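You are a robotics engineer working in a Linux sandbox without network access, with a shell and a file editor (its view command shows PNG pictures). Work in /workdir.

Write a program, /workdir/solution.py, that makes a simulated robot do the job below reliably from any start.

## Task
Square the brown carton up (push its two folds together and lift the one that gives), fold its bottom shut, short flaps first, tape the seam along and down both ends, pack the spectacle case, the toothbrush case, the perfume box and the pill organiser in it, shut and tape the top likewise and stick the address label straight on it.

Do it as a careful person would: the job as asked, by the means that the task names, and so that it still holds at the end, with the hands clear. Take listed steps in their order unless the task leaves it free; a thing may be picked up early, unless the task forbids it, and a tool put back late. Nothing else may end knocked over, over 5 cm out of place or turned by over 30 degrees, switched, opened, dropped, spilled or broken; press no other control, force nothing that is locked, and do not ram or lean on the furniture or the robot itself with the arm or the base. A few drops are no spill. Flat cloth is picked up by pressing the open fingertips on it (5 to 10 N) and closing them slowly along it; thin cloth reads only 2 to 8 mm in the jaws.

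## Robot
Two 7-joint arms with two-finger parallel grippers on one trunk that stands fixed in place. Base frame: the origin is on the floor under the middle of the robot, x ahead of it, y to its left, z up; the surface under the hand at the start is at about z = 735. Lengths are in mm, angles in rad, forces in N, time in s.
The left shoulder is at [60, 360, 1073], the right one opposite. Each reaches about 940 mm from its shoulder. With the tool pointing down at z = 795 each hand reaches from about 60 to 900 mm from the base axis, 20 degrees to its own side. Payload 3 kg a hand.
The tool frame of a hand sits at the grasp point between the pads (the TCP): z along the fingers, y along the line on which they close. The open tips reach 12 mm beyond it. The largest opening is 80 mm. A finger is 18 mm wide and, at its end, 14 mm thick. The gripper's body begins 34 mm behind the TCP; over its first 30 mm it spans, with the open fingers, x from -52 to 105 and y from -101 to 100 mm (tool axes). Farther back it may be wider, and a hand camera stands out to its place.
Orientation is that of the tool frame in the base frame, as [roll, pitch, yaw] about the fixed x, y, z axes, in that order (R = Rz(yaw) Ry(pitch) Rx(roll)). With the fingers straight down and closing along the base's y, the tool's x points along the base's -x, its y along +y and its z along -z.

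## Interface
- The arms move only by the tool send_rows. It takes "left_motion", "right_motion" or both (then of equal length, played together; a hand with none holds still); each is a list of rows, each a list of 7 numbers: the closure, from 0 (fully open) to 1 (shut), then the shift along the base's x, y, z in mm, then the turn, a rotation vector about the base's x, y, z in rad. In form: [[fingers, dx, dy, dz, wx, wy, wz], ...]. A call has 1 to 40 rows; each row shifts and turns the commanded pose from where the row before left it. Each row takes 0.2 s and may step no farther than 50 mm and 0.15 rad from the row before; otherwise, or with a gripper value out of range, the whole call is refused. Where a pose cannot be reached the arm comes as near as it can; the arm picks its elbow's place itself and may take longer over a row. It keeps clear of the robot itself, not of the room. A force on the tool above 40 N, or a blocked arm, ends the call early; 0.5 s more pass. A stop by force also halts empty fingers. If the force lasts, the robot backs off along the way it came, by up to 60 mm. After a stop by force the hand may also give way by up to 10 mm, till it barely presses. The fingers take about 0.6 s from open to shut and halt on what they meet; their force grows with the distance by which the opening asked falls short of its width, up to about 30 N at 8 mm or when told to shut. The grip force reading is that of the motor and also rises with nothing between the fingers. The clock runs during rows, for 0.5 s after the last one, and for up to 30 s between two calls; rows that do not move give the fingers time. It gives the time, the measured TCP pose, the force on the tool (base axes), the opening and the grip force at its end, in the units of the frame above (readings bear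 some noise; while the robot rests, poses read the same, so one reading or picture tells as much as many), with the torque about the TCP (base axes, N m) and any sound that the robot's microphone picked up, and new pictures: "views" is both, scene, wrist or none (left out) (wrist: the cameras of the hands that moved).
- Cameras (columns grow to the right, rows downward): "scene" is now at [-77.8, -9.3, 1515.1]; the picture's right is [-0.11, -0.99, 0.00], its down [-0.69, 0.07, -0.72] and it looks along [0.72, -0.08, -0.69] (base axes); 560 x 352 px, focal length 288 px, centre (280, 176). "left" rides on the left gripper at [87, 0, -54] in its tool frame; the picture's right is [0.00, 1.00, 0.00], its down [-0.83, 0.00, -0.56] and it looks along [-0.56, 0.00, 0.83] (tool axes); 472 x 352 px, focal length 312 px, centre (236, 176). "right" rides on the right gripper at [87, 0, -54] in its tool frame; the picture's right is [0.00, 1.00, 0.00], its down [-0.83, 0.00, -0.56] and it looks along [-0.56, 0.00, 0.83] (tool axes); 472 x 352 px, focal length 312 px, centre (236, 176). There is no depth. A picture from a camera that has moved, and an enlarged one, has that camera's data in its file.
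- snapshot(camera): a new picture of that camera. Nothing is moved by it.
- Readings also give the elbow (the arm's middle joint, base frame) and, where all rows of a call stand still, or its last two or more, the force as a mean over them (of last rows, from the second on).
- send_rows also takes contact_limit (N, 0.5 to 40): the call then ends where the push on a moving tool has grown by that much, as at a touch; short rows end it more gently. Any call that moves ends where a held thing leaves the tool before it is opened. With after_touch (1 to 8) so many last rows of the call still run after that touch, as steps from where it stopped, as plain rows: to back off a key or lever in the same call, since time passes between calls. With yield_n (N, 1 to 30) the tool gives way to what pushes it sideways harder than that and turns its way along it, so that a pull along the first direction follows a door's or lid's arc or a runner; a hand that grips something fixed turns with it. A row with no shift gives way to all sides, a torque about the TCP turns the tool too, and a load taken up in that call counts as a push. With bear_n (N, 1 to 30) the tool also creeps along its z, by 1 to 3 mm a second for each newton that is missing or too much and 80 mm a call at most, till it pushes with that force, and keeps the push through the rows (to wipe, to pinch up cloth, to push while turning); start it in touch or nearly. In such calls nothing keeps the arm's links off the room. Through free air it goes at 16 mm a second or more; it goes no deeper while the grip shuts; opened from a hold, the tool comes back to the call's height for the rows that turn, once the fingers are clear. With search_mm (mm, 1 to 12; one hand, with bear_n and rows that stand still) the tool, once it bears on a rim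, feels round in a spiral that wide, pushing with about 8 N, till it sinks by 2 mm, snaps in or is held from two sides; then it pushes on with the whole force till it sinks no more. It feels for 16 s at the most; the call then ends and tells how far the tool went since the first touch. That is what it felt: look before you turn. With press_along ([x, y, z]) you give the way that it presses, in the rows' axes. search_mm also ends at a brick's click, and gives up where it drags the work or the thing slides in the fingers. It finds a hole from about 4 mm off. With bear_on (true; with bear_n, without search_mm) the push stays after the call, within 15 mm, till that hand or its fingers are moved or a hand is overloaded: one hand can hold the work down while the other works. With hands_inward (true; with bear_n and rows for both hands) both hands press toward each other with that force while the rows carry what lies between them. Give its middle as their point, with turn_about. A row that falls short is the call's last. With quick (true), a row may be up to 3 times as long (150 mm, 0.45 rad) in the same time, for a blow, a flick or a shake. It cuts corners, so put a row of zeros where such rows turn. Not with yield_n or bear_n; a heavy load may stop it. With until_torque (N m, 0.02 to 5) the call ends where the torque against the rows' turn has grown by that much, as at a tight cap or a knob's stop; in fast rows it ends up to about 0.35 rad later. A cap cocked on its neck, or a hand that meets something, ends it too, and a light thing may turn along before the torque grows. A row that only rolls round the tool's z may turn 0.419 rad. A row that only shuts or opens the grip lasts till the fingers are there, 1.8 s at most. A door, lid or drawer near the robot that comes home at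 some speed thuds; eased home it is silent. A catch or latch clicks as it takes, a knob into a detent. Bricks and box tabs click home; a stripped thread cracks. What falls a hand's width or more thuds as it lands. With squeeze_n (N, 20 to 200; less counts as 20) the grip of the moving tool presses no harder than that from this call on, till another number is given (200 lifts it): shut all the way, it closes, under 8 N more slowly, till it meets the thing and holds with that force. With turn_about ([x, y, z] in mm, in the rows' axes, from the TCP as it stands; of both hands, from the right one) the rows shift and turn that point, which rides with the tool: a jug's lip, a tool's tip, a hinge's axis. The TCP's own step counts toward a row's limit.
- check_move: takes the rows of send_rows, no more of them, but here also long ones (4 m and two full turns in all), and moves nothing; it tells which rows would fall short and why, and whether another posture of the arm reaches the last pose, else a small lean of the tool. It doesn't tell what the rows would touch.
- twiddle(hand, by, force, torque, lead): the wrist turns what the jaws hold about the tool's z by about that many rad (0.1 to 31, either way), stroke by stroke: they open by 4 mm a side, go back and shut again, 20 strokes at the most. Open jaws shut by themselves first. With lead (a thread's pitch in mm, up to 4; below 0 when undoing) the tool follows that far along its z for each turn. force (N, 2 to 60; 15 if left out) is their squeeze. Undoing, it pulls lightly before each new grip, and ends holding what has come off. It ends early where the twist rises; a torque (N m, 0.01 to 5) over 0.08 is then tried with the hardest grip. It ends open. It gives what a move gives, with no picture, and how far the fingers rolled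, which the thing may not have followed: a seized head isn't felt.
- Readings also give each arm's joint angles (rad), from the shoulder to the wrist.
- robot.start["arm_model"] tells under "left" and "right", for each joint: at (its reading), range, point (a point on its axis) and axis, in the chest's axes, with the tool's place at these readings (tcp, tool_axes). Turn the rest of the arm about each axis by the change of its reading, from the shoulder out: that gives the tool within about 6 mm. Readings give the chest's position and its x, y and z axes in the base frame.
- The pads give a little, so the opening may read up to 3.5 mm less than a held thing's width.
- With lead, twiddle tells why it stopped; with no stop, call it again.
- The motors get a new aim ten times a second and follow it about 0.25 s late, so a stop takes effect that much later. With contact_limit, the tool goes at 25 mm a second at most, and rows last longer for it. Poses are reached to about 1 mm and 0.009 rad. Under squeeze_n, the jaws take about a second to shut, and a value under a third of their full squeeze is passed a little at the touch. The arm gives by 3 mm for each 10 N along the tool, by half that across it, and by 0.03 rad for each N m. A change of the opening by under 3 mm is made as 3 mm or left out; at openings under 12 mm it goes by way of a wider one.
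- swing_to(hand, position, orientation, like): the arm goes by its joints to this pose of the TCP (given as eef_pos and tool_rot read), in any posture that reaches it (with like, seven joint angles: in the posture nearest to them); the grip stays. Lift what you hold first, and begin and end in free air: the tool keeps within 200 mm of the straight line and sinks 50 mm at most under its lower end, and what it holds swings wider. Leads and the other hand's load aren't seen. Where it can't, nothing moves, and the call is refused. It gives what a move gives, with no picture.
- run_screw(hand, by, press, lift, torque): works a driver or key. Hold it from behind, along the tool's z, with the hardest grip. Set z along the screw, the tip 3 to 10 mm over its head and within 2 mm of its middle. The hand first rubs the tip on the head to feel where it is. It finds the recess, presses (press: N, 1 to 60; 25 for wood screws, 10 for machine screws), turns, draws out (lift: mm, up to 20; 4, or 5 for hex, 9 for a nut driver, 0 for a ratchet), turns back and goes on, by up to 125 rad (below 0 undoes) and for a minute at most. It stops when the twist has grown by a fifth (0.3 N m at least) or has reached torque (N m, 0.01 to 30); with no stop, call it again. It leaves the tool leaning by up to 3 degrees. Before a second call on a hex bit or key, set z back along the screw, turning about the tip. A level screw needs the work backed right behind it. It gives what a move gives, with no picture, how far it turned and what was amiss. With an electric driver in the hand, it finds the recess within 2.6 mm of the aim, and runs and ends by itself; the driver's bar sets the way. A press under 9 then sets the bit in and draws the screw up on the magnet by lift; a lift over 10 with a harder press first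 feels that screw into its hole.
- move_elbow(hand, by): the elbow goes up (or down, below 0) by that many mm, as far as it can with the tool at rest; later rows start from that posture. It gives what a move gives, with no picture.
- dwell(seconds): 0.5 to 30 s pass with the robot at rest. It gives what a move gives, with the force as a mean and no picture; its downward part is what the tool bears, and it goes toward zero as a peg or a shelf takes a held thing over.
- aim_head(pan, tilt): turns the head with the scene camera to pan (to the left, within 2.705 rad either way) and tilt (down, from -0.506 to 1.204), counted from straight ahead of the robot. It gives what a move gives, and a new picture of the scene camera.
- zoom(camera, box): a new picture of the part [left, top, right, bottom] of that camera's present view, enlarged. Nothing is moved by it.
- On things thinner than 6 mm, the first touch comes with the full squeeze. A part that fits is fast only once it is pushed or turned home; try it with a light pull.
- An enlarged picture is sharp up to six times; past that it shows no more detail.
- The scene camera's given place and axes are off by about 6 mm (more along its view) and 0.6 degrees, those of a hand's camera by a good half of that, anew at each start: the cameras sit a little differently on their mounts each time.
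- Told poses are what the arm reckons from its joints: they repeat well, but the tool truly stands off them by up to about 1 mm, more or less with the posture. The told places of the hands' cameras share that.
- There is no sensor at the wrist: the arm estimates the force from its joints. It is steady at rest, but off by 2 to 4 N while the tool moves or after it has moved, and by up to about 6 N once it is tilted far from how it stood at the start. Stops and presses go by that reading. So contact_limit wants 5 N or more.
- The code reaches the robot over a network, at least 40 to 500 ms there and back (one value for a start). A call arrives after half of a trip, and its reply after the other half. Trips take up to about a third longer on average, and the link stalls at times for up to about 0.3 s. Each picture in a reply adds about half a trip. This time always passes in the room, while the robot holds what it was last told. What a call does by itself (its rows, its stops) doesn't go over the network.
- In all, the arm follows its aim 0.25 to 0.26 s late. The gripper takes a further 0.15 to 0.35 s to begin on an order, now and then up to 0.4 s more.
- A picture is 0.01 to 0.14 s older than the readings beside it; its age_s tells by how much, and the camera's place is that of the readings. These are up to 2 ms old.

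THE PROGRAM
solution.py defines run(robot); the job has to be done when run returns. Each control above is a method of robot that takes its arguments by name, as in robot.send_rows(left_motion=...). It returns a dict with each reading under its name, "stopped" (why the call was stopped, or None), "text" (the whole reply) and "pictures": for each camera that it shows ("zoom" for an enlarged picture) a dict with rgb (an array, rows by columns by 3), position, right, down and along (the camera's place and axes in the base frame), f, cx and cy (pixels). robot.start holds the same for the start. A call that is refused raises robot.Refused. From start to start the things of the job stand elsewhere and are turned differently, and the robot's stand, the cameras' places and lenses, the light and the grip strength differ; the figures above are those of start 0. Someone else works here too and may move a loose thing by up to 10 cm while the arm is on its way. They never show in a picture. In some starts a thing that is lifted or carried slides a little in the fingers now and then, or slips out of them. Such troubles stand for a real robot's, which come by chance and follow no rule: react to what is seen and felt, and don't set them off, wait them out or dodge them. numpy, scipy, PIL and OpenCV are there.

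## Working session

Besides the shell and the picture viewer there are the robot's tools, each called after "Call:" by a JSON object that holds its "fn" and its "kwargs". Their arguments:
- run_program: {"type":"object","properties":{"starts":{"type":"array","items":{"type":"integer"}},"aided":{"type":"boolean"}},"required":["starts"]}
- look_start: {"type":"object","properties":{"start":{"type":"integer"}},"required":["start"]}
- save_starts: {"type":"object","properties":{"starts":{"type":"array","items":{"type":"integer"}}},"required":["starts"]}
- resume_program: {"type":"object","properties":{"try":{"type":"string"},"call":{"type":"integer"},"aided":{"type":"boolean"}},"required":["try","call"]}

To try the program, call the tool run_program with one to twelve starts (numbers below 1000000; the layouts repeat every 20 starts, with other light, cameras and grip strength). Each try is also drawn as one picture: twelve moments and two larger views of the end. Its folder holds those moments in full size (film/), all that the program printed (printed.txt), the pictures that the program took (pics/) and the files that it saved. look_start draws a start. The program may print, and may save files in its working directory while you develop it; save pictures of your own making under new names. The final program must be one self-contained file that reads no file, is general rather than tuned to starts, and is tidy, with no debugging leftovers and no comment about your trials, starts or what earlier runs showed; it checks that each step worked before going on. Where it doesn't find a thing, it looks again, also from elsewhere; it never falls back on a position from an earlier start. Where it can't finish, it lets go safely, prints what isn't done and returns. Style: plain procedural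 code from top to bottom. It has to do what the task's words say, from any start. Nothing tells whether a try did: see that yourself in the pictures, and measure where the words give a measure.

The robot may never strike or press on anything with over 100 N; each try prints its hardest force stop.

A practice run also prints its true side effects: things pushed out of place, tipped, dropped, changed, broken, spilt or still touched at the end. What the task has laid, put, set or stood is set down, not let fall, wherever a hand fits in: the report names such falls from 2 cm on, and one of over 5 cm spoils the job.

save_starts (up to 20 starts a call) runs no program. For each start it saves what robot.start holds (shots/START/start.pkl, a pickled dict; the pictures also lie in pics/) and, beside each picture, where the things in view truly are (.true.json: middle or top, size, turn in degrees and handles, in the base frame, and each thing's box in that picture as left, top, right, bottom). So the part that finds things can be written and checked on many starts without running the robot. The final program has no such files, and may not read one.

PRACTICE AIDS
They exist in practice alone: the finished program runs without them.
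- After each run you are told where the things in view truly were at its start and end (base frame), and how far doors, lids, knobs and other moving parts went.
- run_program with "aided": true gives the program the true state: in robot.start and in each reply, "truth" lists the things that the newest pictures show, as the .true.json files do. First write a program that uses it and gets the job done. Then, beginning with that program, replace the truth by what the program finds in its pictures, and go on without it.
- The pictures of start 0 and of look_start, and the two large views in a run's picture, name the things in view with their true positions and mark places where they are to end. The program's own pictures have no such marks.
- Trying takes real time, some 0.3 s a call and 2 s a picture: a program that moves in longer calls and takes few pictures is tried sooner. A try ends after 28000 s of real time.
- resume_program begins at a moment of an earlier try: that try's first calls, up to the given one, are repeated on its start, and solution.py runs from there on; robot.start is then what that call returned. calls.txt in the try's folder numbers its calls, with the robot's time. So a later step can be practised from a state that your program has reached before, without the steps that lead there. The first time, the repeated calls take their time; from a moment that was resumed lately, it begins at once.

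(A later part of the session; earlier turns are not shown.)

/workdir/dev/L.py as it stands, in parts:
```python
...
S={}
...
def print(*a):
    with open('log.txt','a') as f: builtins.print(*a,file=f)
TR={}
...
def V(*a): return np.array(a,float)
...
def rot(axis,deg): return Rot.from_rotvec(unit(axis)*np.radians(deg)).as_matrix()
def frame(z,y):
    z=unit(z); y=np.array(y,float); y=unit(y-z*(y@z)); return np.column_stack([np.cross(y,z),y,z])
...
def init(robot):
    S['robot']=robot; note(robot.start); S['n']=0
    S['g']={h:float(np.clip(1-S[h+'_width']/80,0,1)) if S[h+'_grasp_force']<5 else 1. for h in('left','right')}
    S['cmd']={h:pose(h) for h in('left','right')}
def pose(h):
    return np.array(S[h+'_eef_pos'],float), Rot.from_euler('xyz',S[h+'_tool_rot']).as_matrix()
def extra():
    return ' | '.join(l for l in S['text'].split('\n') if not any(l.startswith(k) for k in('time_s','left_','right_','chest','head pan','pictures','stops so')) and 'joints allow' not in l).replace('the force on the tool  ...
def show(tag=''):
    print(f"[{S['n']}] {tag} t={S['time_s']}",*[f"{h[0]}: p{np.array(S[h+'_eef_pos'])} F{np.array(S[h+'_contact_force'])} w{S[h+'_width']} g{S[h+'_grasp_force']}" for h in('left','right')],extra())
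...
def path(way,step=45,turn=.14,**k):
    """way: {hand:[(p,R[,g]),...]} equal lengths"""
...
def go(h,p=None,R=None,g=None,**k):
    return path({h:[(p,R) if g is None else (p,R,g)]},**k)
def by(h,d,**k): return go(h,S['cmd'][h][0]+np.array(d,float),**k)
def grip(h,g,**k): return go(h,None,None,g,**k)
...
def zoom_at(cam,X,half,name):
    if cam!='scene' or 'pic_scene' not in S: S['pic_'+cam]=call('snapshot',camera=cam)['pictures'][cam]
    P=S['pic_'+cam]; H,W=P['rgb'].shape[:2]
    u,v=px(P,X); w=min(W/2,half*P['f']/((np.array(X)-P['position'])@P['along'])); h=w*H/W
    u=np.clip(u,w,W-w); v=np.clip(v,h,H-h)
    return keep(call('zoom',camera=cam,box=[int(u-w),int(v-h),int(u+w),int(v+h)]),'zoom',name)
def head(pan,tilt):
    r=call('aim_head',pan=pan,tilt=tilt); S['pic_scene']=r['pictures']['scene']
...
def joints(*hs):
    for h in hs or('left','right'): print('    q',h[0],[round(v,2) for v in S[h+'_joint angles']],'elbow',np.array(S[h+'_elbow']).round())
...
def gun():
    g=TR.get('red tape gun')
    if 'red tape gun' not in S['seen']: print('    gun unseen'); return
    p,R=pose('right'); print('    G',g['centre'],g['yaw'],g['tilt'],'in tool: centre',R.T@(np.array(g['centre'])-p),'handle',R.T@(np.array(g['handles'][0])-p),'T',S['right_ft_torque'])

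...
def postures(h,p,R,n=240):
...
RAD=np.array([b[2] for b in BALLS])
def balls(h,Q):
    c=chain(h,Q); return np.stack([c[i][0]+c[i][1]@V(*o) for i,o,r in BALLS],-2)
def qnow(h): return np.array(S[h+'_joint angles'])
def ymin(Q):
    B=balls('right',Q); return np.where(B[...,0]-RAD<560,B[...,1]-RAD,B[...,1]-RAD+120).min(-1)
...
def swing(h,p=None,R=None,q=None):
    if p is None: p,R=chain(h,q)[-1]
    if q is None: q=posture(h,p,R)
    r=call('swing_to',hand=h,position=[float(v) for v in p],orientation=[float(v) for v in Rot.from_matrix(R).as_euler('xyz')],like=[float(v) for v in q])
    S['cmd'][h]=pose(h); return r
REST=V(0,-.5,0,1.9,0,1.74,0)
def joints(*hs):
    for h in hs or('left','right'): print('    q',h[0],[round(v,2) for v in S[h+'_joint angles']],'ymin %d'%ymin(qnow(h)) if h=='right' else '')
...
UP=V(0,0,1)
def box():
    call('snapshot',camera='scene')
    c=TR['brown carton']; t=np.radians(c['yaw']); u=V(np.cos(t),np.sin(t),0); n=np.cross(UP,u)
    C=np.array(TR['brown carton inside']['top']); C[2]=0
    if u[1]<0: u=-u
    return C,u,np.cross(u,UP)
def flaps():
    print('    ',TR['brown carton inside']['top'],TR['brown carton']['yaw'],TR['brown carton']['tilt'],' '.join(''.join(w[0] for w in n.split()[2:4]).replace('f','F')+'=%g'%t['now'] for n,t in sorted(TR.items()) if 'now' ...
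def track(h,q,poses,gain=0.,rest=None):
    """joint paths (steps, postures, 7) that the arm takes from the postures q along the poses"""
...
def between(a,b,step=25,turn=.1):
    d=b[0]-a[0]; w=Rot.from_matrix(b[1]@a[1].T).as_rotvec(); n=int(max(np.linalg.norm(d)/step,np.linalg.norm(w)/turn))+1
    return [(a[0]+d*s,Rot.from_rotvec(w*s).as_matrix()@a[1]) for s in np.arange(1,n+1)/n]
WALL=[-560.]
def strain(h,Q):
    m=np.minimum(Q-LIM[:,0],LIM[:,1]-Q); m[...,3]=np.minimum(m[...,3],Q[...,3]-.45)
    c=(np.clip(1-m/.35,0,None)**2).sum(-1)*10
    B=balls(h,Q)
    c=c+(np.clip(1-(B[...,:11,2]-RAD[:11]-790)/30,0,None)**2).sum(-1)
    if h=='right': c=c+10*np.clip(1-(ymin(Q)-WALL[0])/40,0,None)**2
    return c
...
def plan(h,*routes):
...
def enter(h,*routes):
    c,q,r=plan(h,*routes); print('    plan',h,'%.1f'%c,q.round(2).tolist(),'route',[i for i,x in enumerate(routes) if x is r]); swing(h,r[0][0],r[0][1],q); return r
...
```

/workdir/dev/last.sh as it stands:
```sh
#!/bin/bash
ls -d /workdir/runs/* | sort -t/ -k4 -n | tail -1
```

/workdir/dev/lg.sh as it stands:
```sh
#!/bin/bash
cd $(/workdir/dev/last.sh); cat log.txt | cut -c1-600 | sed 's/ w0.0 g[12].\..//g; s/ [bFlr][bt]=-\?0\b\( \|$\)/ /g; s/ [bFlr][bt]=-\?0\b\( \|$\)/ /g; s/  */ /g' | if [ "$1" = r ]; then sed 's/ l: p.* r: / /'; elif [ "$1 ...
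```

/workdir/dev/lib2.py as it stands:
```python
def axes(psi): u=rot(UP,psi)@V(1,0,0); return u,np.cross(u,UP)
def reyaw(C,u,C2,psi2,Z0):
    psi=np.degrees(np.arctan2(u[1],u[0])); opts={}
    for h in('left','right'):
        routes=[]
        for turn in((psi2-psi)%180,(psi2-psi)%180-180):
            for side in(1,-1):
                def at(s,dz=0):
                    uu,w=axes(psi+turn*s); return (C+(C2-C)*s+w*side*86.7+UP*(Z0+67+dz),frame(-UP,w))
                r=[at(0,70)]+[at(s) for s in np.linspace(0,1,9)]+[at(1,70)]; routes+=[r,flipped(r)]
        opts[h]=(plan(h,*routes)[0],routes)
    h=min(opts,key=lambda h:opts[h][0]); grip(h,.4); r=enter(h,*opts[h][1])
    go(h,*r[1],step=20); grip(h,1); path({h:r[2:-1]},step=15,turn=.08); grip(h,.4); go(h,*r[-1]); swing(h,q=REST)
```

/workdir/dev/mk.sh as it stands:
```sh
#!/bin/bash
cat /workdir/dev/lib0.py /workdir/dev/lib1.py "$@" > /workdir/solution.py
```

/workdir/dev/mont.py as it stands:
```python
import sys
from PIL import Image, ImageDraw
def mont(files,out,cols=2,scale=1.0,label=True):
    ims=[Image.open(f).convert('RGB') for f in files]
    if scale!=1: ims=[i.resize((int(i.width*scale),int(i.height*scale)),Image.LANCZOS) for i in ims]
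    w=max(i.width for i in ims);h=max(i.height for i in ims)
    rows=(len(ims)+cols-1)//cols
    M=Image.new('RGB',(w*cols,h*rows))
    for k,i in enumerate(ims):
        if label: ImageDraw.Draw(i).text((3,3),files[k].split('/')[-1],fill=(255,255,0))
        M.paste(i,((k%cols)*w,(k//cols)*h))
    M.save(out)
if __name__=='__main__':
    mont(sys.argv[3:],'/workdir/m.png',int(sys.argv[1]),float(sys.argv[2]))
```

```bash
cd /workdir; dev/lg.sh; R=$(dev/last.sh); python3 dev/mont.py 2 1 $R/a?.png; tail -1 $R/calls.txt
```

```text
 [660.0, -60.0, 916.0] -58.0 90 
 plan left 0.7 [-0.47, 0.11, 0.82, 2.29, 2.09, 0.72, 0.63] route [0]
 plan right 0.8 [-0.23, 0.35, 0.58, 1.88, -0.15, 0.54, -3.3] route [0]
[6] short t=164.2 l: p[642.4 47.9 936.7] F[-8.9 13.8 31.3] r: p[680.3 -78.7 963.5] F[ 1.8 -2.8 0.5] w78.9 g0.2 
 [664.0, -70.0, 916.0] -59.0 90 bw=92.6 lb=66.7 lw=87.4 rb=68.5 rw=87.4
[7] short t=166.9 l: p[642.4 43.8 926.3] F[-2.1 1.3 4.4] r: p[663.9 -57.4 929.8] F[ 0.2 -0.7 5.2] w79.9 g0.1 
 [654.0, -56.0, 916.0] -62.0 90 bb=-1.2 bt=1.2 bw=92.3 lb=99.4 lt=1.3 lw=87.7 rb=94.4 rw=87.7
[11] pinch t=172.2 l: p[680.3 70.9 991.1] F[-3.4 4.9 1.7] w3.3 g32.0 r: p[664.4 -58.3 930.5] F[ 0.5 -2. 5.8] w79.5 g0.1 
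 [656.0, -59.0, 916.0] -60.0 90 bw=92.3 lb=94.1 lw=87.7 rb=93.9 rw=87.7
[12] long1 t=173.7 l: p[665.2 61.7 989.3] F[-2.2 5. 0.9] w3.3 g31.9 r: p[664.4 -58.6 930.6] F[ 1.4 -3.4 5.8] w79.5 g0.2 
 [656.0, -59.0, 916.0] -59.0 90 bb=14.2 bw=92.3 lb=94.1 lw=87.7 rb=93.9 rw=87.7
[13] long1 t=175.6 l: p[643.1 48.7 977.1] F[-2.7 5.5 1.6] w3.3 g31.8 r: p[664.3 -58.6 930.5] F[ 1. -3.5 5.2] w79.5 g0.1 
 [656.0, -60.0, 916.0] -59.0 90 bb=37.3 bw=92.3 lb=94.2 lw=87.7 rb=93.9 rw=87.7
[14] long1 t=177.5 l: p[627.8 38.6 956.1] F[-3.6 7.4 1.5] w3.3 g31.9 r: p[664.6 -58.6 930.6] F[ 1.8 -3.9 4.8] w79.5 g0.0 
 [657.0, -60.0, 916.0] -59.0 90 bb=60.7 bw=92.3 lb=94.2 lt=1.3 lw=87.7 rb=93.9 rw=87.7
[16] over2 t=182.4 l: p[628.3 37.1 956.3] F[-3.5 1.4 0.4] w3.3 g31.9 r: p[ 585.2 -47. 1001.8] F[ 0.9 -0.6 0.1] w79.5 g0.1 
 [657.0, -60.0, 916.0] -59.0 90 bb=60.8 bw=92.3 Fb=-1.2 lb=86.8 lt=1.3 lw=87.7 rb=89.1 rw=87.7
[17] long2 t=185.5 l: p[628.4 38.8 955.9] F[-2.2 5.1 0.5] w3.3 g32.0 r: p[633.6 -16.7 972.8] F[ 0. -1.2 7.8] w79.9 g0.4 
 [660.0, -62.0, 916.0] -58.0 90 bb=61.1 bw=91.4 Fb=53.2 lb=88.5 lt=1.3 lw=88.6 rb=88.8 rw=88.6
[21] both t=191.1 l: p[599.6 82.3 955.7] F[-1.9 1.1 0.6] w20.5 g0.0 r: p[635.2 -15.5 945. ] F[-0.6 0.7 15.3] w78.9 g0.1 
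 [662.0, -54.0, 916.0] -55.0 90 bb=79.5 bw=90 Fb=79.8 lb=89.1 lt=1.3 lw=90 rb=89.2 rw=90
[23] hold t=195.9 l: p[606.9 25.3 935.8] F[-3.5 3.1 17.5] w79.9 g0.0 r: p[633.4 -16.8 936.8] F[1.3 1.9 1. ] w79.9 g0.1 
 [661.0, -55.0, 916.0] -55.0 90 bb=90.3 bw=90 Fb=90.3 Ft=1.2 lb=90 lt=1.3 lw=90 rb=90 rw=90
[24] held t=198.0 l: p[607. 25.4 935.8] F[-3.2 3.8 16.7] w79.9 g0.1 r: p[ 633.7 -16.3 1062.9] F[ 0.2 0.1 -0.2] w79.5 g0.1 
 [661.0, -55.0, 916.0] -55.0 90 bb=90.3 bw=90 Fb=90.3 Ft=1.3 lb=90 lt=1.3 lw=90 rb=90
 q l [-0.21, 0.45, 0.7, 2.14, 2.3, 0.56, 0.26] 
 q r [-0.01, -0.5, 0.01, 1.9, 0.0, 1.74, 0.0] ymin -492
79 201.2 s zoom
```

```bash
cd /workdir; cat >> dev/lib2.py <<'E'
sin=lambda a:np.sin(np.radians(a)); cos=lambda a:np.cos(np.radians(a))
GP=28
RG=frame(V(sin(GP),0,-cos(GP)),np.cross(V(sin(GP),0,-cos(GP)),V(1,0,0)))
def gunpose(C,u,Z0,s,h,t,tcp=V(46,0,3),b=0):
    w=np.cross(u,UP); a=-(u*sin(t)+UP*cos(t)); G=np.column_stack([a,np.cross(-w,a),-w])
    return C+u*s+w*b+UP*(Z0+h)+G@(tcp-V(236,-33,0)),G@RG
def others():
    for n in S['seen']:
        if 'tape' in n and n!='red tape gun' or 'strip' in n: print('   ',TR[n])
E
cat > dev/e21.py <<'E'
def run(robot):
    init(robot); WALL[0]=-600
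    C,u,v=box(); head(-.4,.6)
    g=TR.get('red tape gun',dict(yaw=-85,handles=[[850,-300,764]])); print(g)
    G=rot(UP,g['yaw']); Hd=np.array(g['handles'][0]); R=G@RG; P=Hd+G@V(46,0,0)
    grip('right',.4)
    enter('right',[(P+UP*150,R),(P,R)])
    go('right',P+UP*16,R,step=20); go('right',P-UP*6,R,contact_limit=6,step=2); show('palm')
    grip('right',1); show('shut'); tcp=G.T@(pose('right')[0]-Hd); print(tcp); gun()
    by('right',[0,0,10],step=3); by('right',[0,0,150],step=15,views='both'); show('lift'); gun(); joints('right')
    gp=lambda s,h,t:gunpose(C,u,921.5,s,h,t,tcp)
    route=[gp(-170,60,-25),gp(-160,-50,-25),gp(-137,-50,-25),gp(-137,13,-25),gp(-100,17,-10),gp(100,17,20),gp(137,13,45),gp(137,-50,52),gp(137,-50,33),gp(170,0,33)]
    c,q,_=plan('right',route); print('plan',c,q.round(2))
    Q=postures('right',*route[0]); T=track('right',qnow('right'),between(pose('right'),route[0]))[:,0]; print('plan direct',T[-1].round(2),ymin(T).min(),strain('right',T).max())
    go('right',*route[0],step=25); joints('right'); head(0,.72); zoom_at('scene',C+UP*950,330,'a'); gun(); show('start')
E
python3 dev/fake.py dev/lib2.py,dev/e21.py 661 -55 125 2>&1 | tail; dev/mk.sh dev/lib2.py dev/e21.py; grep -h "tape gun'" runs/016_start14/log.txt | head -2
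```

```text
    plan right 2.8 [0.28, 1.08, -0.32, 0.85, -0.22, 1.25, -1.47] route [0]
plan 2.9483480358770437 [ 0.8  0.7 -1.1  1.6  1.8  1.1 -1.3]
plan direct [-0.2  0.4  0.2  1.6  1.3  0.7 -1.3] -492.5284959185098 0.0
['brown carton', 'spectacle case', 'brown carton inside', 'toothbrush case', 'perfume box', 'pill organiser', 'address label', 'brown carton right wall', 'brown carton right bottom flap', 'brown carton back wall', 'brown carton back bottom flap', 'brown carton right top flap', 'red tape gun', 'brown carton back top flap']
{'name': 'red tape gun', 'centre': [831.0, -539.0, 764.0], 'size': [307.0, 125.0, 58.0], 'yaw': -87.0, 'tilt': 0, 'foot_top_z': [735.0, 793.0], 'handles': [[809.0, -446.0, 764.0]]}
```

Call:
{"fn": "resume_program", "kwargs": {"try": "035_start14", "call": 79, "aided": true}}

```text
start 14: the program ran to its end; ended at 226 s after 12 calls; force stops 0; side effects: lp carton back bottom is still touched; lp carton front bottom is still touched; picture: runs/036_start14/film.png
truly, at the start (base frame, mm): brown carton middle [713.0, -28.0, 737.0], turned -93.0 degrees; spectacle case middle [615.0, 276.0, 752.0], turned 95.0 degrees; brown carton inside top [668.0, -26.0, 823.0], turned -93.0 degrees; toothbrush case middle [673.0, -465.0, 748.0], turned -82.0 degrees; perfume box middle [703.0, 228.0, 753.0], turned -72.0 degrees; pill organiser middle [591.0, -396.0, 746.0], turned 77.0 degrees; address label middle [814.0, 200.0, 810.0], turned -93.0 degrees; brown carton back bottom flap middle [611.0, -193.0, 747.0], turned to 0.0 degrees (shut 90.0, open 0.0); brown carton back wall middle [705.0, -197.0, 747.0], turned to 178.0 degrees (shut 90.0, open 0.0); label feeder middle [840.0, 199.0, 772.0], turned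 -93.0 degrees; brown carton left bottom flap middle [625.0, 12.0, 744.0], turned to 0.0 degrees (shut 90.0, open 0.0); brown carton front bottom flap middle [619.0, -23.0, 737.0], turned to 0.0 degrees (shut 90.0, open 0.0); brown carton left wall middle [714.0, 7.0, 744.0], turned to 2.0 degrees (shut 90.0, open 0.0); brown carton back top flap middle [798.0, -202.0, 747.0], turned to 0.0 degrees (shut 90.0, open 0.0); brown carton left top flap middle [804.0, 3.0, 744.0], turned to 0.0 degrees (shut 90.0, open 0.0); brown carton front top flap middle [806.0, -32.0, 737.0], turned to 0.0 degrees (shut 90.0, open 0.0)
truly, at the end (base frame, mm): brown carton middle [580.0, -90.0, 871.0], turned -56.0 degrees; spectacle case middle [615.0, 276.0, 752.0], turned 95.0 degrees; brown carton inside top [652.0, -42.0, 916.0], turned -56.0 degrees; toothbrush case middle [673.0, -465.0, 748.0], turned -82.0 degrees; perfume box middle [703.0, 228.0, 753.0], turned -72.0 degrees; pill organiser middle [591.0, -396.0, 746.0], turned 77.0 degrees; address label middle [814.0, 200.0, 810.0], turned -93.0 degrees; brown carton left bottom flap middle [609.0, 20.0, 918.0], turned to 89.7 degrees (shut 90.0, open 0.0); brown carton left wall middle [587.0, 57.0, 871.0], turned to 87.7 degrees (shut 90.0, open 0.0); brown carton front bottom flap middle [616.0, -66.0, 925.0], turned to 86.6 degrees (shut 90.0, open 0.0); brown carton back bottom flap middle [692.0, -23.0, 925.0], turned to 86.2 degrees (shut 90.0, open 0.0); brown carton back wall middle [728.0, 1.0, 871.0], turned to 92.3 degrees (shut 90.0, open 0.0); brown carton left top flap middle [587.0, 56.0, 782.0], turned to 1.3 degrees (shut 90.0, open 0.0); brown carton right bottom flap middle [699.0, -109.0, 918.0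], turned to 89.7 degrees (shut 90.0, open 0.0); brown carton front top flap middle [581.0, -89.0, 778.0], turned to 0.8 degrees (shut 90.0, open 0.0); brown carton back top flap middle [728.0, 1.0, 778.0], turned to 0.9 degrees (shut 90.0, open 0.0)
truly, parts that move: brown carton back bottom flap turns from 90 (shut) to 0 (open) degrees: 0 at the start, -1.2 to 90.3 on the way, 86.2 at the end; brown carton back wall turns from 90 (shut) to 0 (open) degrees: 178 at the start, 90 to 178 on the way, 92.3 at the end; brown carton left bottom flap turns from 90 (shut) to 0 (open) degrees: 0 at the start, 0 to 99.4 on the way, 89.7 at the end; brown carton front bottom flap turns from 90 (shut) to 0 (open) degrees: 0 at the start, -1.2 to 90.3 on the way, 86.6 at the end; brown carton left wall turns from 90 (shut) to 0 (open) degrees: 2 at the start, 2 to 90 on the way, 87.7 at the end; brown carton back top flap turns from 90 (shut) to 0 (open) degrees: 0 at the start, -0.2 to 1.2 on the way, 0.9 at the end; brown carton left top flap turns from 90 (shut) to 0 (open) degrees: 0 at the start, 0 to 1.3 on the way, 1.3 at the end; brown carton front top flap turns from 90 (shut) to 0 (open) degrees: 0 at the start, 0 to 1.3 on the way, 0.8 at the end
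```

```bash
cd /workdir; dev/lg.sh; R=$(dev/last.sh); python3 dev/mont.py 2 1 $R/a.png runs/035_start14/a2.png; tail -1 $R/calls.txt
```

```text
{'yaw': -85, 'handles': [[850, -300, 764]]}
 plan right 2.8 [0.28, 1.08, -0.32, 0.85, -0.22, 1.25, -1.47] route [0]
[5] STOPPED send_rows t=210.3 l: p[607.6 24.4 938.9] F[-1.9 0.2 8.8] w79.9 g0.1 r: p[ 854.2 -345.8 788.4] F[1.3 0.9 2.8] w47.5 g0.0 the right forearm leant on something, up to 10 N | stopped in row 7 (right hand): the arm was blocked; the commanded pose is now the measured one
[6] palm t=214.3 l: p[607.7 24.5 938.9] F[-1.9 0.5 8.7] w79.9 g0.1 r: p[ 853.9 -345.7 757.7] F[1.3 1.8 1.2] w47.5 g0.0 the right forearm leant on something, up to 16 N
[7] shut t=216.5 l: p[607.7 24.5 938.9] F[-1.8 0.5 8.2] w79.9 g0.2 r: p[ 853.9 -345.3 759.1] F[0.5 1.8 0.7] 
[45.5 -0.1 -4.9]
 gun unseen
[9] lift t=220.6 l: p[607.7 24.4 938.9] F[-0.9 0.6 9.3] w79.9 g0.1 r: p[ 853.5 -345.6 918.7] F[0.7 1.1 0.9] 
 gun unseen
 q r [0.25, 1.07, -0.25, 0.85, -0.28, 1.26, -1.45] ymin -419
plan 3.0800017439989027 [ 0.8 0.7 -1.1 1.6 1.8 1.1 -1.3]
plan direct [-0.2 0.4 0.3 1.6 1.3 0.7 -1.2] -500.2868250077844 0.0
 q r [-0.25, 0.41, 0.32, 1.63, 1.27, 0.65, -1.25] ymin -501
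 gun unseen
[12] start t=225.9 l: p[607.6 24.4 938.9] F[-2.8 2.8 8.2] w79.9 g0.1 r: p[ 824.8 -280.9 1140.8] F[-5.5 -1.4 -0.8] 2.89 times; it has an f, cx and cy of its own
91 226.2 s zoom
```

```bash
cd /workdir; cat >> dev/lib2.py <<'E'
OBST=[]
def clearance(h,Q):
    B=balls(h,Q)[...,:11,:]; d=np.full(B.shape[:-2],999.)
    for C,u,half in OBST:
        e=np.abs((B-C)@np.column_stack([u,np.cross(UP,u),UP]))-half
        d=np.minimum(d,(np.linalg.norm(np.clip(e,0,None),axis=-1)-RAD[:11]).min(-1))
    return d
strain0=strain
def strain(h,Q): return strain0(h,Q)+10*np.clip(1-clearance(h,Q)/30,0,None)**2
E
python3 - <<'E'
s=open('dev/e21.py').read()
s=s.replace("head(-.4,.6)\n    g=TR.get('red tape gun',dict(yaw=-85,handles=[[850,-300,764]])); print(g)","OBST.append((C+UP*830,u,V(124,89,95)))\n    g=dict(yaw=-87,handles=[[809,-446,764]])")
s=s.replace("enter('right',[(P+UP*150,R),(P,R)])","enter('right',[(P+UP*150,R),(P,R)]); print('plan clear',clearance('right',track('right',qnow('right'),between((P+UP*150,R),(P,R)))).min())")
s=s.replace("go('right',*route[0],step=25)","by('right',[0,0,150]); go('right',*route[0],step=25)")
open('dev/e21.py','w').write(s)
E
python3 dev/fake.py dev/lib2.py,dev/e21.py 661 -55 125 2>&1 | tail; dev/mk.sh dev/lib2.py dev/e21.py
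```

```text
    plan right 0.7 [-0.07, 0.83, -0.0, 1.27, -0.56, 1.05, -1.41] route [0]
plan clear 96.8054309316233
plan 3.0475738196896405 [ 0.8  0.7 -1.1  1.6  1.8  1.1 -1.3]
plan direct [-0.5  0.5  0.7  1.6  1.1  0.6 -1.2] -537.0363629867627 0.0
```

Call:
{"fn": "resume_program", "kwargs": {"try": "035_start14", "call": 79, "aided": true}}

```text
start 14: the program ran to its end; ended at 224 s after 12 calls; force stops 0; side effects: lp carton back bottom is still touched; lp carton front bottom is still touched; lp gun is still touched; picture: runs/037_start14/film.png
truly, at the start (base frame, mm): brown carton middle [713.0, -28.0, 737.0], turned -93.0 degrees; spectacle case middle [615.0, 276.0, 752.0], turned 95.0 degrees; brown carton inside top [668.0, -26.0, 823.0], turned -93.0 degrees; toothbrush case middle [673.0, -465.0, 748.0], turned -82.0 degrees; perfume box middle [703.0, 228.0, 753.0], turned -72.0 degrees; pill organiser middle [591.0, -396.0, 746.0], turned 77.0 degrees; address label middle [814.0, 200.0, 810.0], turned -93.0 degrees; brown carton back bottom flap middle [611.0, -193.0, 747.0], turned to 0.0 degrees (shut 90.0, open 0.0); brown carton back wall middle [705.0, -197.0, 747.0], turned to 178.0 degrees (shut 90.0, open 0.0); label feeder middle [840.0, 199.0, 772.0], turned -93.0 degrees; brown carton left bottom flap middle [625.0, 12.0, 744.0], turned to 0.0 degrees (shut 90.0, open 0.0); brown carton front bottom flap middle [619.0, -23.0, 737.0], turned to 0.0 degrees (shut 90.0, open 0.0); brown carton left wall middle [714.0, 7.0, 744.0], turned to 2.0 degrees (shut 90.0, open 0.0); brown carton back top flap middle [798.0, -202.0, 747.0], turned to 0.0 degrees (shut 90.0, open 0.0); brown carton left top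 flap middle [804.0, 3.0, 744.0], turned to 0.0 degrees (shut 90.0, open 0.0); brown carton front top flap middle [806.0, -32.0, 737.0], turned to 0.0 degrees (shut 90.0, open 0.0)
truly, at the end (base frame, mm): brown carton middle [590.0, -104.0, 871.0], turned -55.0 degrees; spectacle case middle [615.0, 276.0, 752.0], turned 95.0 degrees; brown carton inside top [661.0, -55.0, 916.0], turned -55.0 degrees; toothbrush case middle [673.0, -465.0, 748.0], turned -82.0 degrees; perfume box middle [703.0, 228.0, 753.0], turned -72.0 degrees; pill organiser middle [591.0, -396.0, 746.0], turned 77.0 degrees; brown carton left bottom flap middle [616.0, 10.0, 919.0], turned to 89.5 degrees (shut 90.0, open 0.0); brown carton left wall middle [592.0, 45.0, 871.0], turned to 89.9 degrees (shut 90.0, open 0.0); red tape gun middle [819.0, -281.0, 1088.0], turned 125.0 degrees; brown carton back bottom flap middle [697.0, -30.0, 925.0], turned to 86.1 degrees (shut 90.0, open 0.0); brown carton front bottom flap middle [626.0, -80.0, 925.0], turned to 86.7 degrees (shut 90.0, open 0.0); brown carton back wall middle [733.0, -5.0, 871.0], turned to 90.1 degrees (shut 90.0, open 0.0); brown carton left top flap middle [592.0, 44.0, 782.0], turned to 1.3 degrees (shut 90.0, open 0.0); brown carton right bottom flap middle [707.0, -119.0, 919.0], turned to 89.5 degrees (shut 90.0, open 0.0); brown carton front top flap middle [591.0, -104.0, 778.0], turned to 1.2 degrees (shut 90.0, open 0.0); brown carton right wall middle [731.0, -154.0, 871.0], turned to 89.9 degrees (shut 90.0, open 0.0)
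truly, parts that move: brown carton back bottom flap turns from 90 (shut) to 0 (open) degrees: 0 at the start, 0 to 90.3 on the way, 86.1 at the end; brown carton back wall turns from 90 (shut) to 0 (open) degrees: 178 at the start, 90 to 178 on the way, 90.1 at the end; brown carton left bottom flap turns from 90 (shut) to 0 (open) degrees: 0 at the start, 0 to 90 on the way, 89.5 at the end; brown carton front bottom flap turns from 90 (shut) to 0 (open) degrees: 0 at the start, 0 to 90.3 on the way, 86.7 at the end; brown carton left wall turns from 90 (shut) to 0 (open) degrees: 2 at the start, 2 to 90 on the way, 89.9 at the end; brown carton back top flap turns from 90 (shut) to 0 (open) degrees: 0 at the start, 0 to 0 on the way, 0 at the end; brown carton left top flap turns from 90 (shut) to 0 (open) degrees: 0 at the start, 0 to 1.3 on the way, 1.3 at the end; brown carton front top flap turns from 90 (shut) to 0 (open) degrees: 0 at the start, 0 to 1.2 on the way, 1.2 at the end
```

```bash
cd /workdir; dev/lg.sh r; R=$(dev/last.sh); python3 dev/mont.py 2 1 $R/a.png runs/035_start14/a2.png; tail -1 $R/calls.txt
```

```text
 plan right 0.7 [-0.07, 0.83, -0.0, 1.27, -0.56, 1.05, -1.41] route [0]
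plan clear 96.14332069131245
[5] palm t=211.3 p[ 810.5 -491.8 766.6] F[-0.1 2.1 2.6] w47.5 g0.1 stopped in row 9 (right hand): TOUCH
[6] shut t=213.1 p[ 810.4 -491.5 767. ] F[-0.4 2. 5.7] w22.1 g32.1 
[45.5 -1. 3. ]
 G [830.0, -539.0, 764.0] -87.0 0 in tool: centre [ 41.3 -17.2 25.4] handle [-41.6 0.1 -18.8] T [-0.39, 0.19, -0.12]
[8] lift t=217.3 p[ 810.8 -491.8 925.7] F[-0.2 2.6 -3.7] w22.1 g31.8 
 G [830.0, -539.0, 923.0] -87.0 0 in tool: centre [ 41.4 -16.6 24.8] handle [-41.9 0.3 -19. ] T [-0.06, 0.18, 0.03]
 q r [-0.06, 0.81, -0.03, 1.27, -0.54, 1.06, -1.43] ymin -497
plan 6.053969799252135 [ 0.9 0.9 -1.4 1.7 2. 1.4 -1.2]
plan direct [-0.5 0.4 0.6 1.7 1.1 0.6 -1.2] -533.9361615372527 0.0
 q r [-0.42, 0.42, 0.52, 1.66, 1.19, 0.59, -1.25] ymin -518
 G [819.0, -281.0, 1088.0] 125.0 90 in tool: centre [ 42.9 -16.7 25.7] handle [-40.3 0.6 -18.6] T [0.0, -0.41, -0.03]
[12] start t=223.8 p[ 819.9 -286.9 1140.4] F[-3. -1.8 -5.3] w22.1 g32.4 2.89 times; it has an f, cx and cy of its own
91 224.1 s zoom
```

View /workdir/m.png

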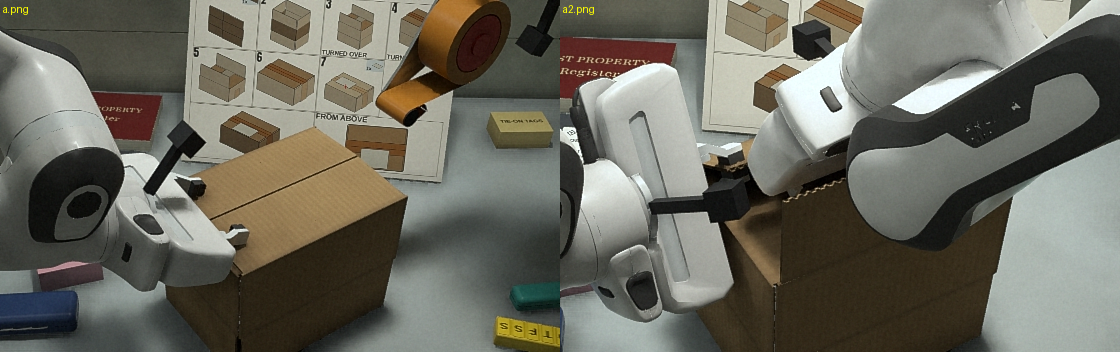

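```bash
cd /workdir; cat > dev/e22.py <<'E'
def run(robot):
    init(robot); WALL[0]=-600; S['g']['left']=0
    C,u,v=box(); tcp=V(45.5,-1,3); w=v
    gp=lambda s,h,t:gunpose(C,u,921.5,s,h,t,tcp)
    path({'left':[(None,None)]*8},bear_n=18,press_along=[0,0,-1],bear_on=True); show('bear'); flaps()
    n=[0]
    def to(*W,pic=False,**k):
        path({'right':[gp(*x) for x in W]},views='scene',**{'step':8,'turn':.06,**k})
        p,R=pose('right'); X=p+R@RG.T@(V(236,-33,0)-tcp)-C; F=np.array(S['right_contact_force'])
        print(W[-1],'roller %.0f %.0f F %.1f %.1f'%(X@u,X[2]-921.5,F@u,F[2]),'w',S['right_width'],'L',S['left_contact_force'][2],extra()); flaps(); others()
        if pic: n[0]+=1; gun(); zoom_at('scene',C+UP*940,260,'a%d'%n[0])
    to((-160,-50,-25),step=20); to((-146,-50,-25)); to((-128,-50,-25),step=3,pic=True)
    to((-128,-20,-25),(-128,0,-25)); to((-126,9,-25),(-119,13,-25),(-100,13,-20),pic=True)
    to((-20,12,-5),pic=True)
    p,R=pose('left'); path({'left':[(p+UP*15,R),(p+UP*15+u*60,R)]},step=20); swing('left',q=REST); flaps()
    to((60,12,10),(110,12,25),pic=True)
    to((122,12,40),(129,6,48),(131,-5,52),pic=True); to((131,-50,52),pic=True)
    to((131,-50,42)); to((131,-50,33),pic=True); to((170,-40,33),pic=True); joints('right')
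E
python3 dev/fake.py dev/lib2.py,dev/e22.py 661 -55 125 2>&1 | grep -v '!!' | tail -3; dev/mk.sh dev/lib2.py dev/e22.py
```

```text
(no output)
```

Call:
{"fn": "resume_program", "kwargs": {"try": "037_start14", "call": 91, "aided": true}}

```text
start 14: the program ran to its end; ended at 267 s after 25 calls; force stops 0; side effects: lp gun is still touched; picture: runs/038_start14/film.png
truly, at the start (base frame, mm): brown carton middle [713.0, -28.0, 737.0], turned -93.0 degrees; spectacle case middle [615.0, 276.0, 752.0], turned 95.0 degrees; brown carton inside top [668.0, -26.0, 823.0], turned -93.0 degrees; toothbrush case middle [673.0, -465.0, 748.0], turned -82.0 degrees; perfume box middle [703.0, 228.0, 753.0], turned -72.0 degrees; pill organiser middle [591.0, -396.0, 746.0], turned 77.0 degrees; address label middle [814.0, 200.0, 810.0], turned -93.0 degrees; brown carton back bottom flap middle [611.0, -193.0, 747.0], turned to 0.0 degrees (shut 90.0, open 0.0); brown carton back wall middle [705.0, -197.0, 747.0], turned to 178.0 degrees (shut 90.0, open 0.0); label feeder middle [840.0, 199.0, 772.0], turned -93.0 degrees; brown carton left bottom flap middle [625.0, 12.0, 744.0], turned to 0.0 degrees (shut 90.0, open 0.0); brown carton front bottom flap middle [619.0, -23.0, 737.0], turned to 0.0 degrees (shut 90.0, open 0.0); brown carton left wall middle [714.0, 7.0, 744.0], turned to 2.0 degrees (shut 90.0, open 0.0); brown carton back top flap middle [798.0, -202.0, 747.0], turned to 0.0 degrees (shut 90.0, open 0.0); brown carton left top flap middle [804.0, 3.0, 744.0], turned to 0.0 degrees (shut 90.0, open 0.0); brown carton front top flap middle [806.0, -32.0, 737.0], turned to 0.0 degrees (shut 90.0, open 0.0)
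truly, at the end (base frame, mm): brown carton middle [432.0, 161.0, 840.0], turned -83.0 degrees; toothbrush case middle [673.0, -465.0, 748.0], turned -82.0 degrees; pill organiser middle [591.0, -396.0, 746.0], turned 77.0 degrees; red tape gun middle [508.0, 97.0, 1035.0], turned -114.0 degrees; brown carton back bottom flap middle [537.0, 168.0, 964.0], turned to 47.4 degrees (shut 90.0, open 0.0); brown carton front bottom flap middle [437.0, 160.0, 924.0], turned to 52.2 degrees (shut 90.0, open 0.0); brown carton right bottom flap middle [506.0, 88.0, 913.0], turned to 88.1 degrees (shut 90.0, open 0.0); brown carton left bottom flap middle [486.0, 244.0, 916.0], turned to 88.3 degrees (shut 90.0, open 0.0); brown carton back wall middle [594.0, 176.0, 900.0], turned to 91.2 degrees (shut 90.0, open 0.0); brown carton right wall middle [527.0, 48.0, 867.0], turned to 88.8 degrees (shut 90.0, open 0.0); brown carton right top flap middle [558.0, 53.0, 783.0], turned to -0.6 degrees (shut 90.0, open 0.0); label feeder middle [840.0, 199.0, 772.0], turned -93.0 degrees
truly, parts that move: brown carton back bottom flap turns from 90 (shut) to 0 (open) degrees: 0 at the start, 0 to 90.3 on the way, 47.4 at the end; brown carton back wall turns from 90 (shut) to 0 (open) degrees: 178 at the start, 89.4 to 178 on the way, 91.2 at the end; brown carton left bottom flap turns from 90 (shut) to 0 (open) degrees: 0 at the start, 0 to 90 on the way, 88.3 at the end; brown carton front bottom flap turns from 90 (shut) to 0 (open) degrees: 0 at the start, 0 to 90.3 on the way, 52.2 at the end; brown carton left wall turns from 90 (shut) to 0 (open) degrees: 2 at the start, 2 to 90.6 on the way, 89.6 at the end; brown carton back top flap turns from 90 (shut) to 0 (open)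 degrees: 0 at the start, 0 to 2 on the way, 1.1 at the end; brown carton left top flap turns from 90 (shut) to 0 (open) degrees: 0 at the start, 0 to 9.7 on the way, 6.4 at the end; brown carton front top flap turns from 90 (shut) to 0 (open) degrees: 0 at the start, 0 to 1.2 on the way, 0.2 at the end
```

```bash
cd /workdir; dev/lg.sh | grep -v '^ G\|unseen'; R=$(dev/last.sh); python3 dev/mont.py 3 .8 $R/a?.png; tail -1 $R/calls.txt
```

```text
[2] bear t=226.6 l: p[608.6 23.4 935.6] F[-2.2 2.2 19.4] w79.9 g0.2 r: p[ 819.7 -287. 1140.5] F[-2.8 -1.9 -5.3] w22.1 g32.3 
 [661.0, -55.0, 916.0] -55.0 90 bb=90.3 bw=90.1 Fb=90.3 Ft=1.2 lb=90 lt=1.3 lw=89.9 rb=90
(-160, -50, -25) roller -158 -49 F 1.3 -3.7 w 22.1 L 17.1 
 [661.0, -55.0, 916.0] -55.0 90 bb=90.3 bw=90.1 Fb=90.3 Ft=1.2 lb=90 lt=1.3 lw=89.9 rb=90
(-146, -50, -25) roller -145 -49 F -1.3 -4.3 w 22.1 L 17.2 
 [661.0, -55.0, 916.0] -55.0 90 bb=90.3 bw=90.1 Fb=90.3 Ft=1.2 lb=90 lt=1.3 lw=89.9 rb=90
(-128, -50, -25) roller -132 -51 F -3.7 -2.8 w 22.1 L 17.8 
 [655.0, -50.0, 920.0] -55.0 89 bb=90.3 bw=90.1 Fb=90.3 lb=90 lt=1.3 lw=89.9 rb=90 rw=89.9
(-128, 0, -25) roller -130 -0 F -2.2 -6.3 w 22.1 L 17.2 
 [655.0, -49.0, 920.0] -55.0 89 bb=90.3 bw=90.1 Fb=90.3 Ft=1.2 lb=90 lt=1.3 lw=89.9 rb=90
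(-100, 13, -20) roller -107 12 F -5.5 -3.0 w 22.8 L 18.1 heard: rip
 [638.0, -41.0, 923.0] -59.0 88 bb=90.3 bw=90.6 Fb=89.7 Ft=1.2 lb=90 lt=6.4 lw=89.4 rb=90
(-20, 12, -5) roller -31 12 F -9.3 -4.1 w 31.4 L 17.4 heard: rip, rip
 [627.0, -39.0, 921.0] -64.0 88 bb=90.3 bt=2 bw=90.8 Fb=89.5 lb=90 lt=9.7 lw=89.3 rb=90
 [592.0, 13.0, 918.0] -78.0 89 bb=42.8 bt=1.1 bw=90.4 Fb=51.2 lb=87.6 lw=89.6 rb=87.1 rw=89.6
(110, 12, 25) roller 112 14 F -1.1 -0.5 w 22.1 L -0.1 
 [592.0, 13.0, 918.0] -90.0 89 bb=42.8 bw=90.4 Fb=48.1 lb=87.4 lw=89.6 rb=87 rw=89.6
(131, -5, 52) roller 130 -0 F 0.5 5.6 w 22.4 L -0.5 
 [555.0, 141.0, 928.0] -91.0 82 bb=42.8 bw=90.4 Fb=47.4 lb=87.4 rb=87 rt=-3.5 rw=89.6
(131, -50, 52) roller 130 -38 F 3.7 18.9 w 22.8 L -0.8 heard: snap
 [555.0, 141.0, 928.0] -87.0 75 bb=45.7 bw=89.7 Fb=71.8 lb=88.6 rb=88.8 rt=-2.2 rw=90.3
(131, -50, 42) roller 131 -46 F 1.7 4.2 w 23.4 L -0.8 
 [555.0, 141.0, 928.0] -85.0 76 bb=45.8 bw=90.6 Fb=69 lb=88.7 rb=88.3 rt=2.7 rw=89.4
(131, -50, 33) roller 132 -46 F 1.8 4.4 w 22.1 L -0.6 
 [555.0, 141.0, 928.0] -84.0 75 bb=46.9 bw=91.2 Fb=64 lb=88.7 rb=88 rt=6.5 rw=88.8
(170, -40, 33) roller 173 -38 F -0.5 -1.6 w 22.1 L 0.0 
 [555.0, 141.0, 928.0] -83.0 70 bb=47.4 bw=91.2 Fb=52.2 lb=88.3 rb=88.1 rw=88.8
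 q r [1.98, 0.9, -1.15, 1.74, 2.38, -0.2, -2.01] ymin -267
116 266.5 s zoom
```

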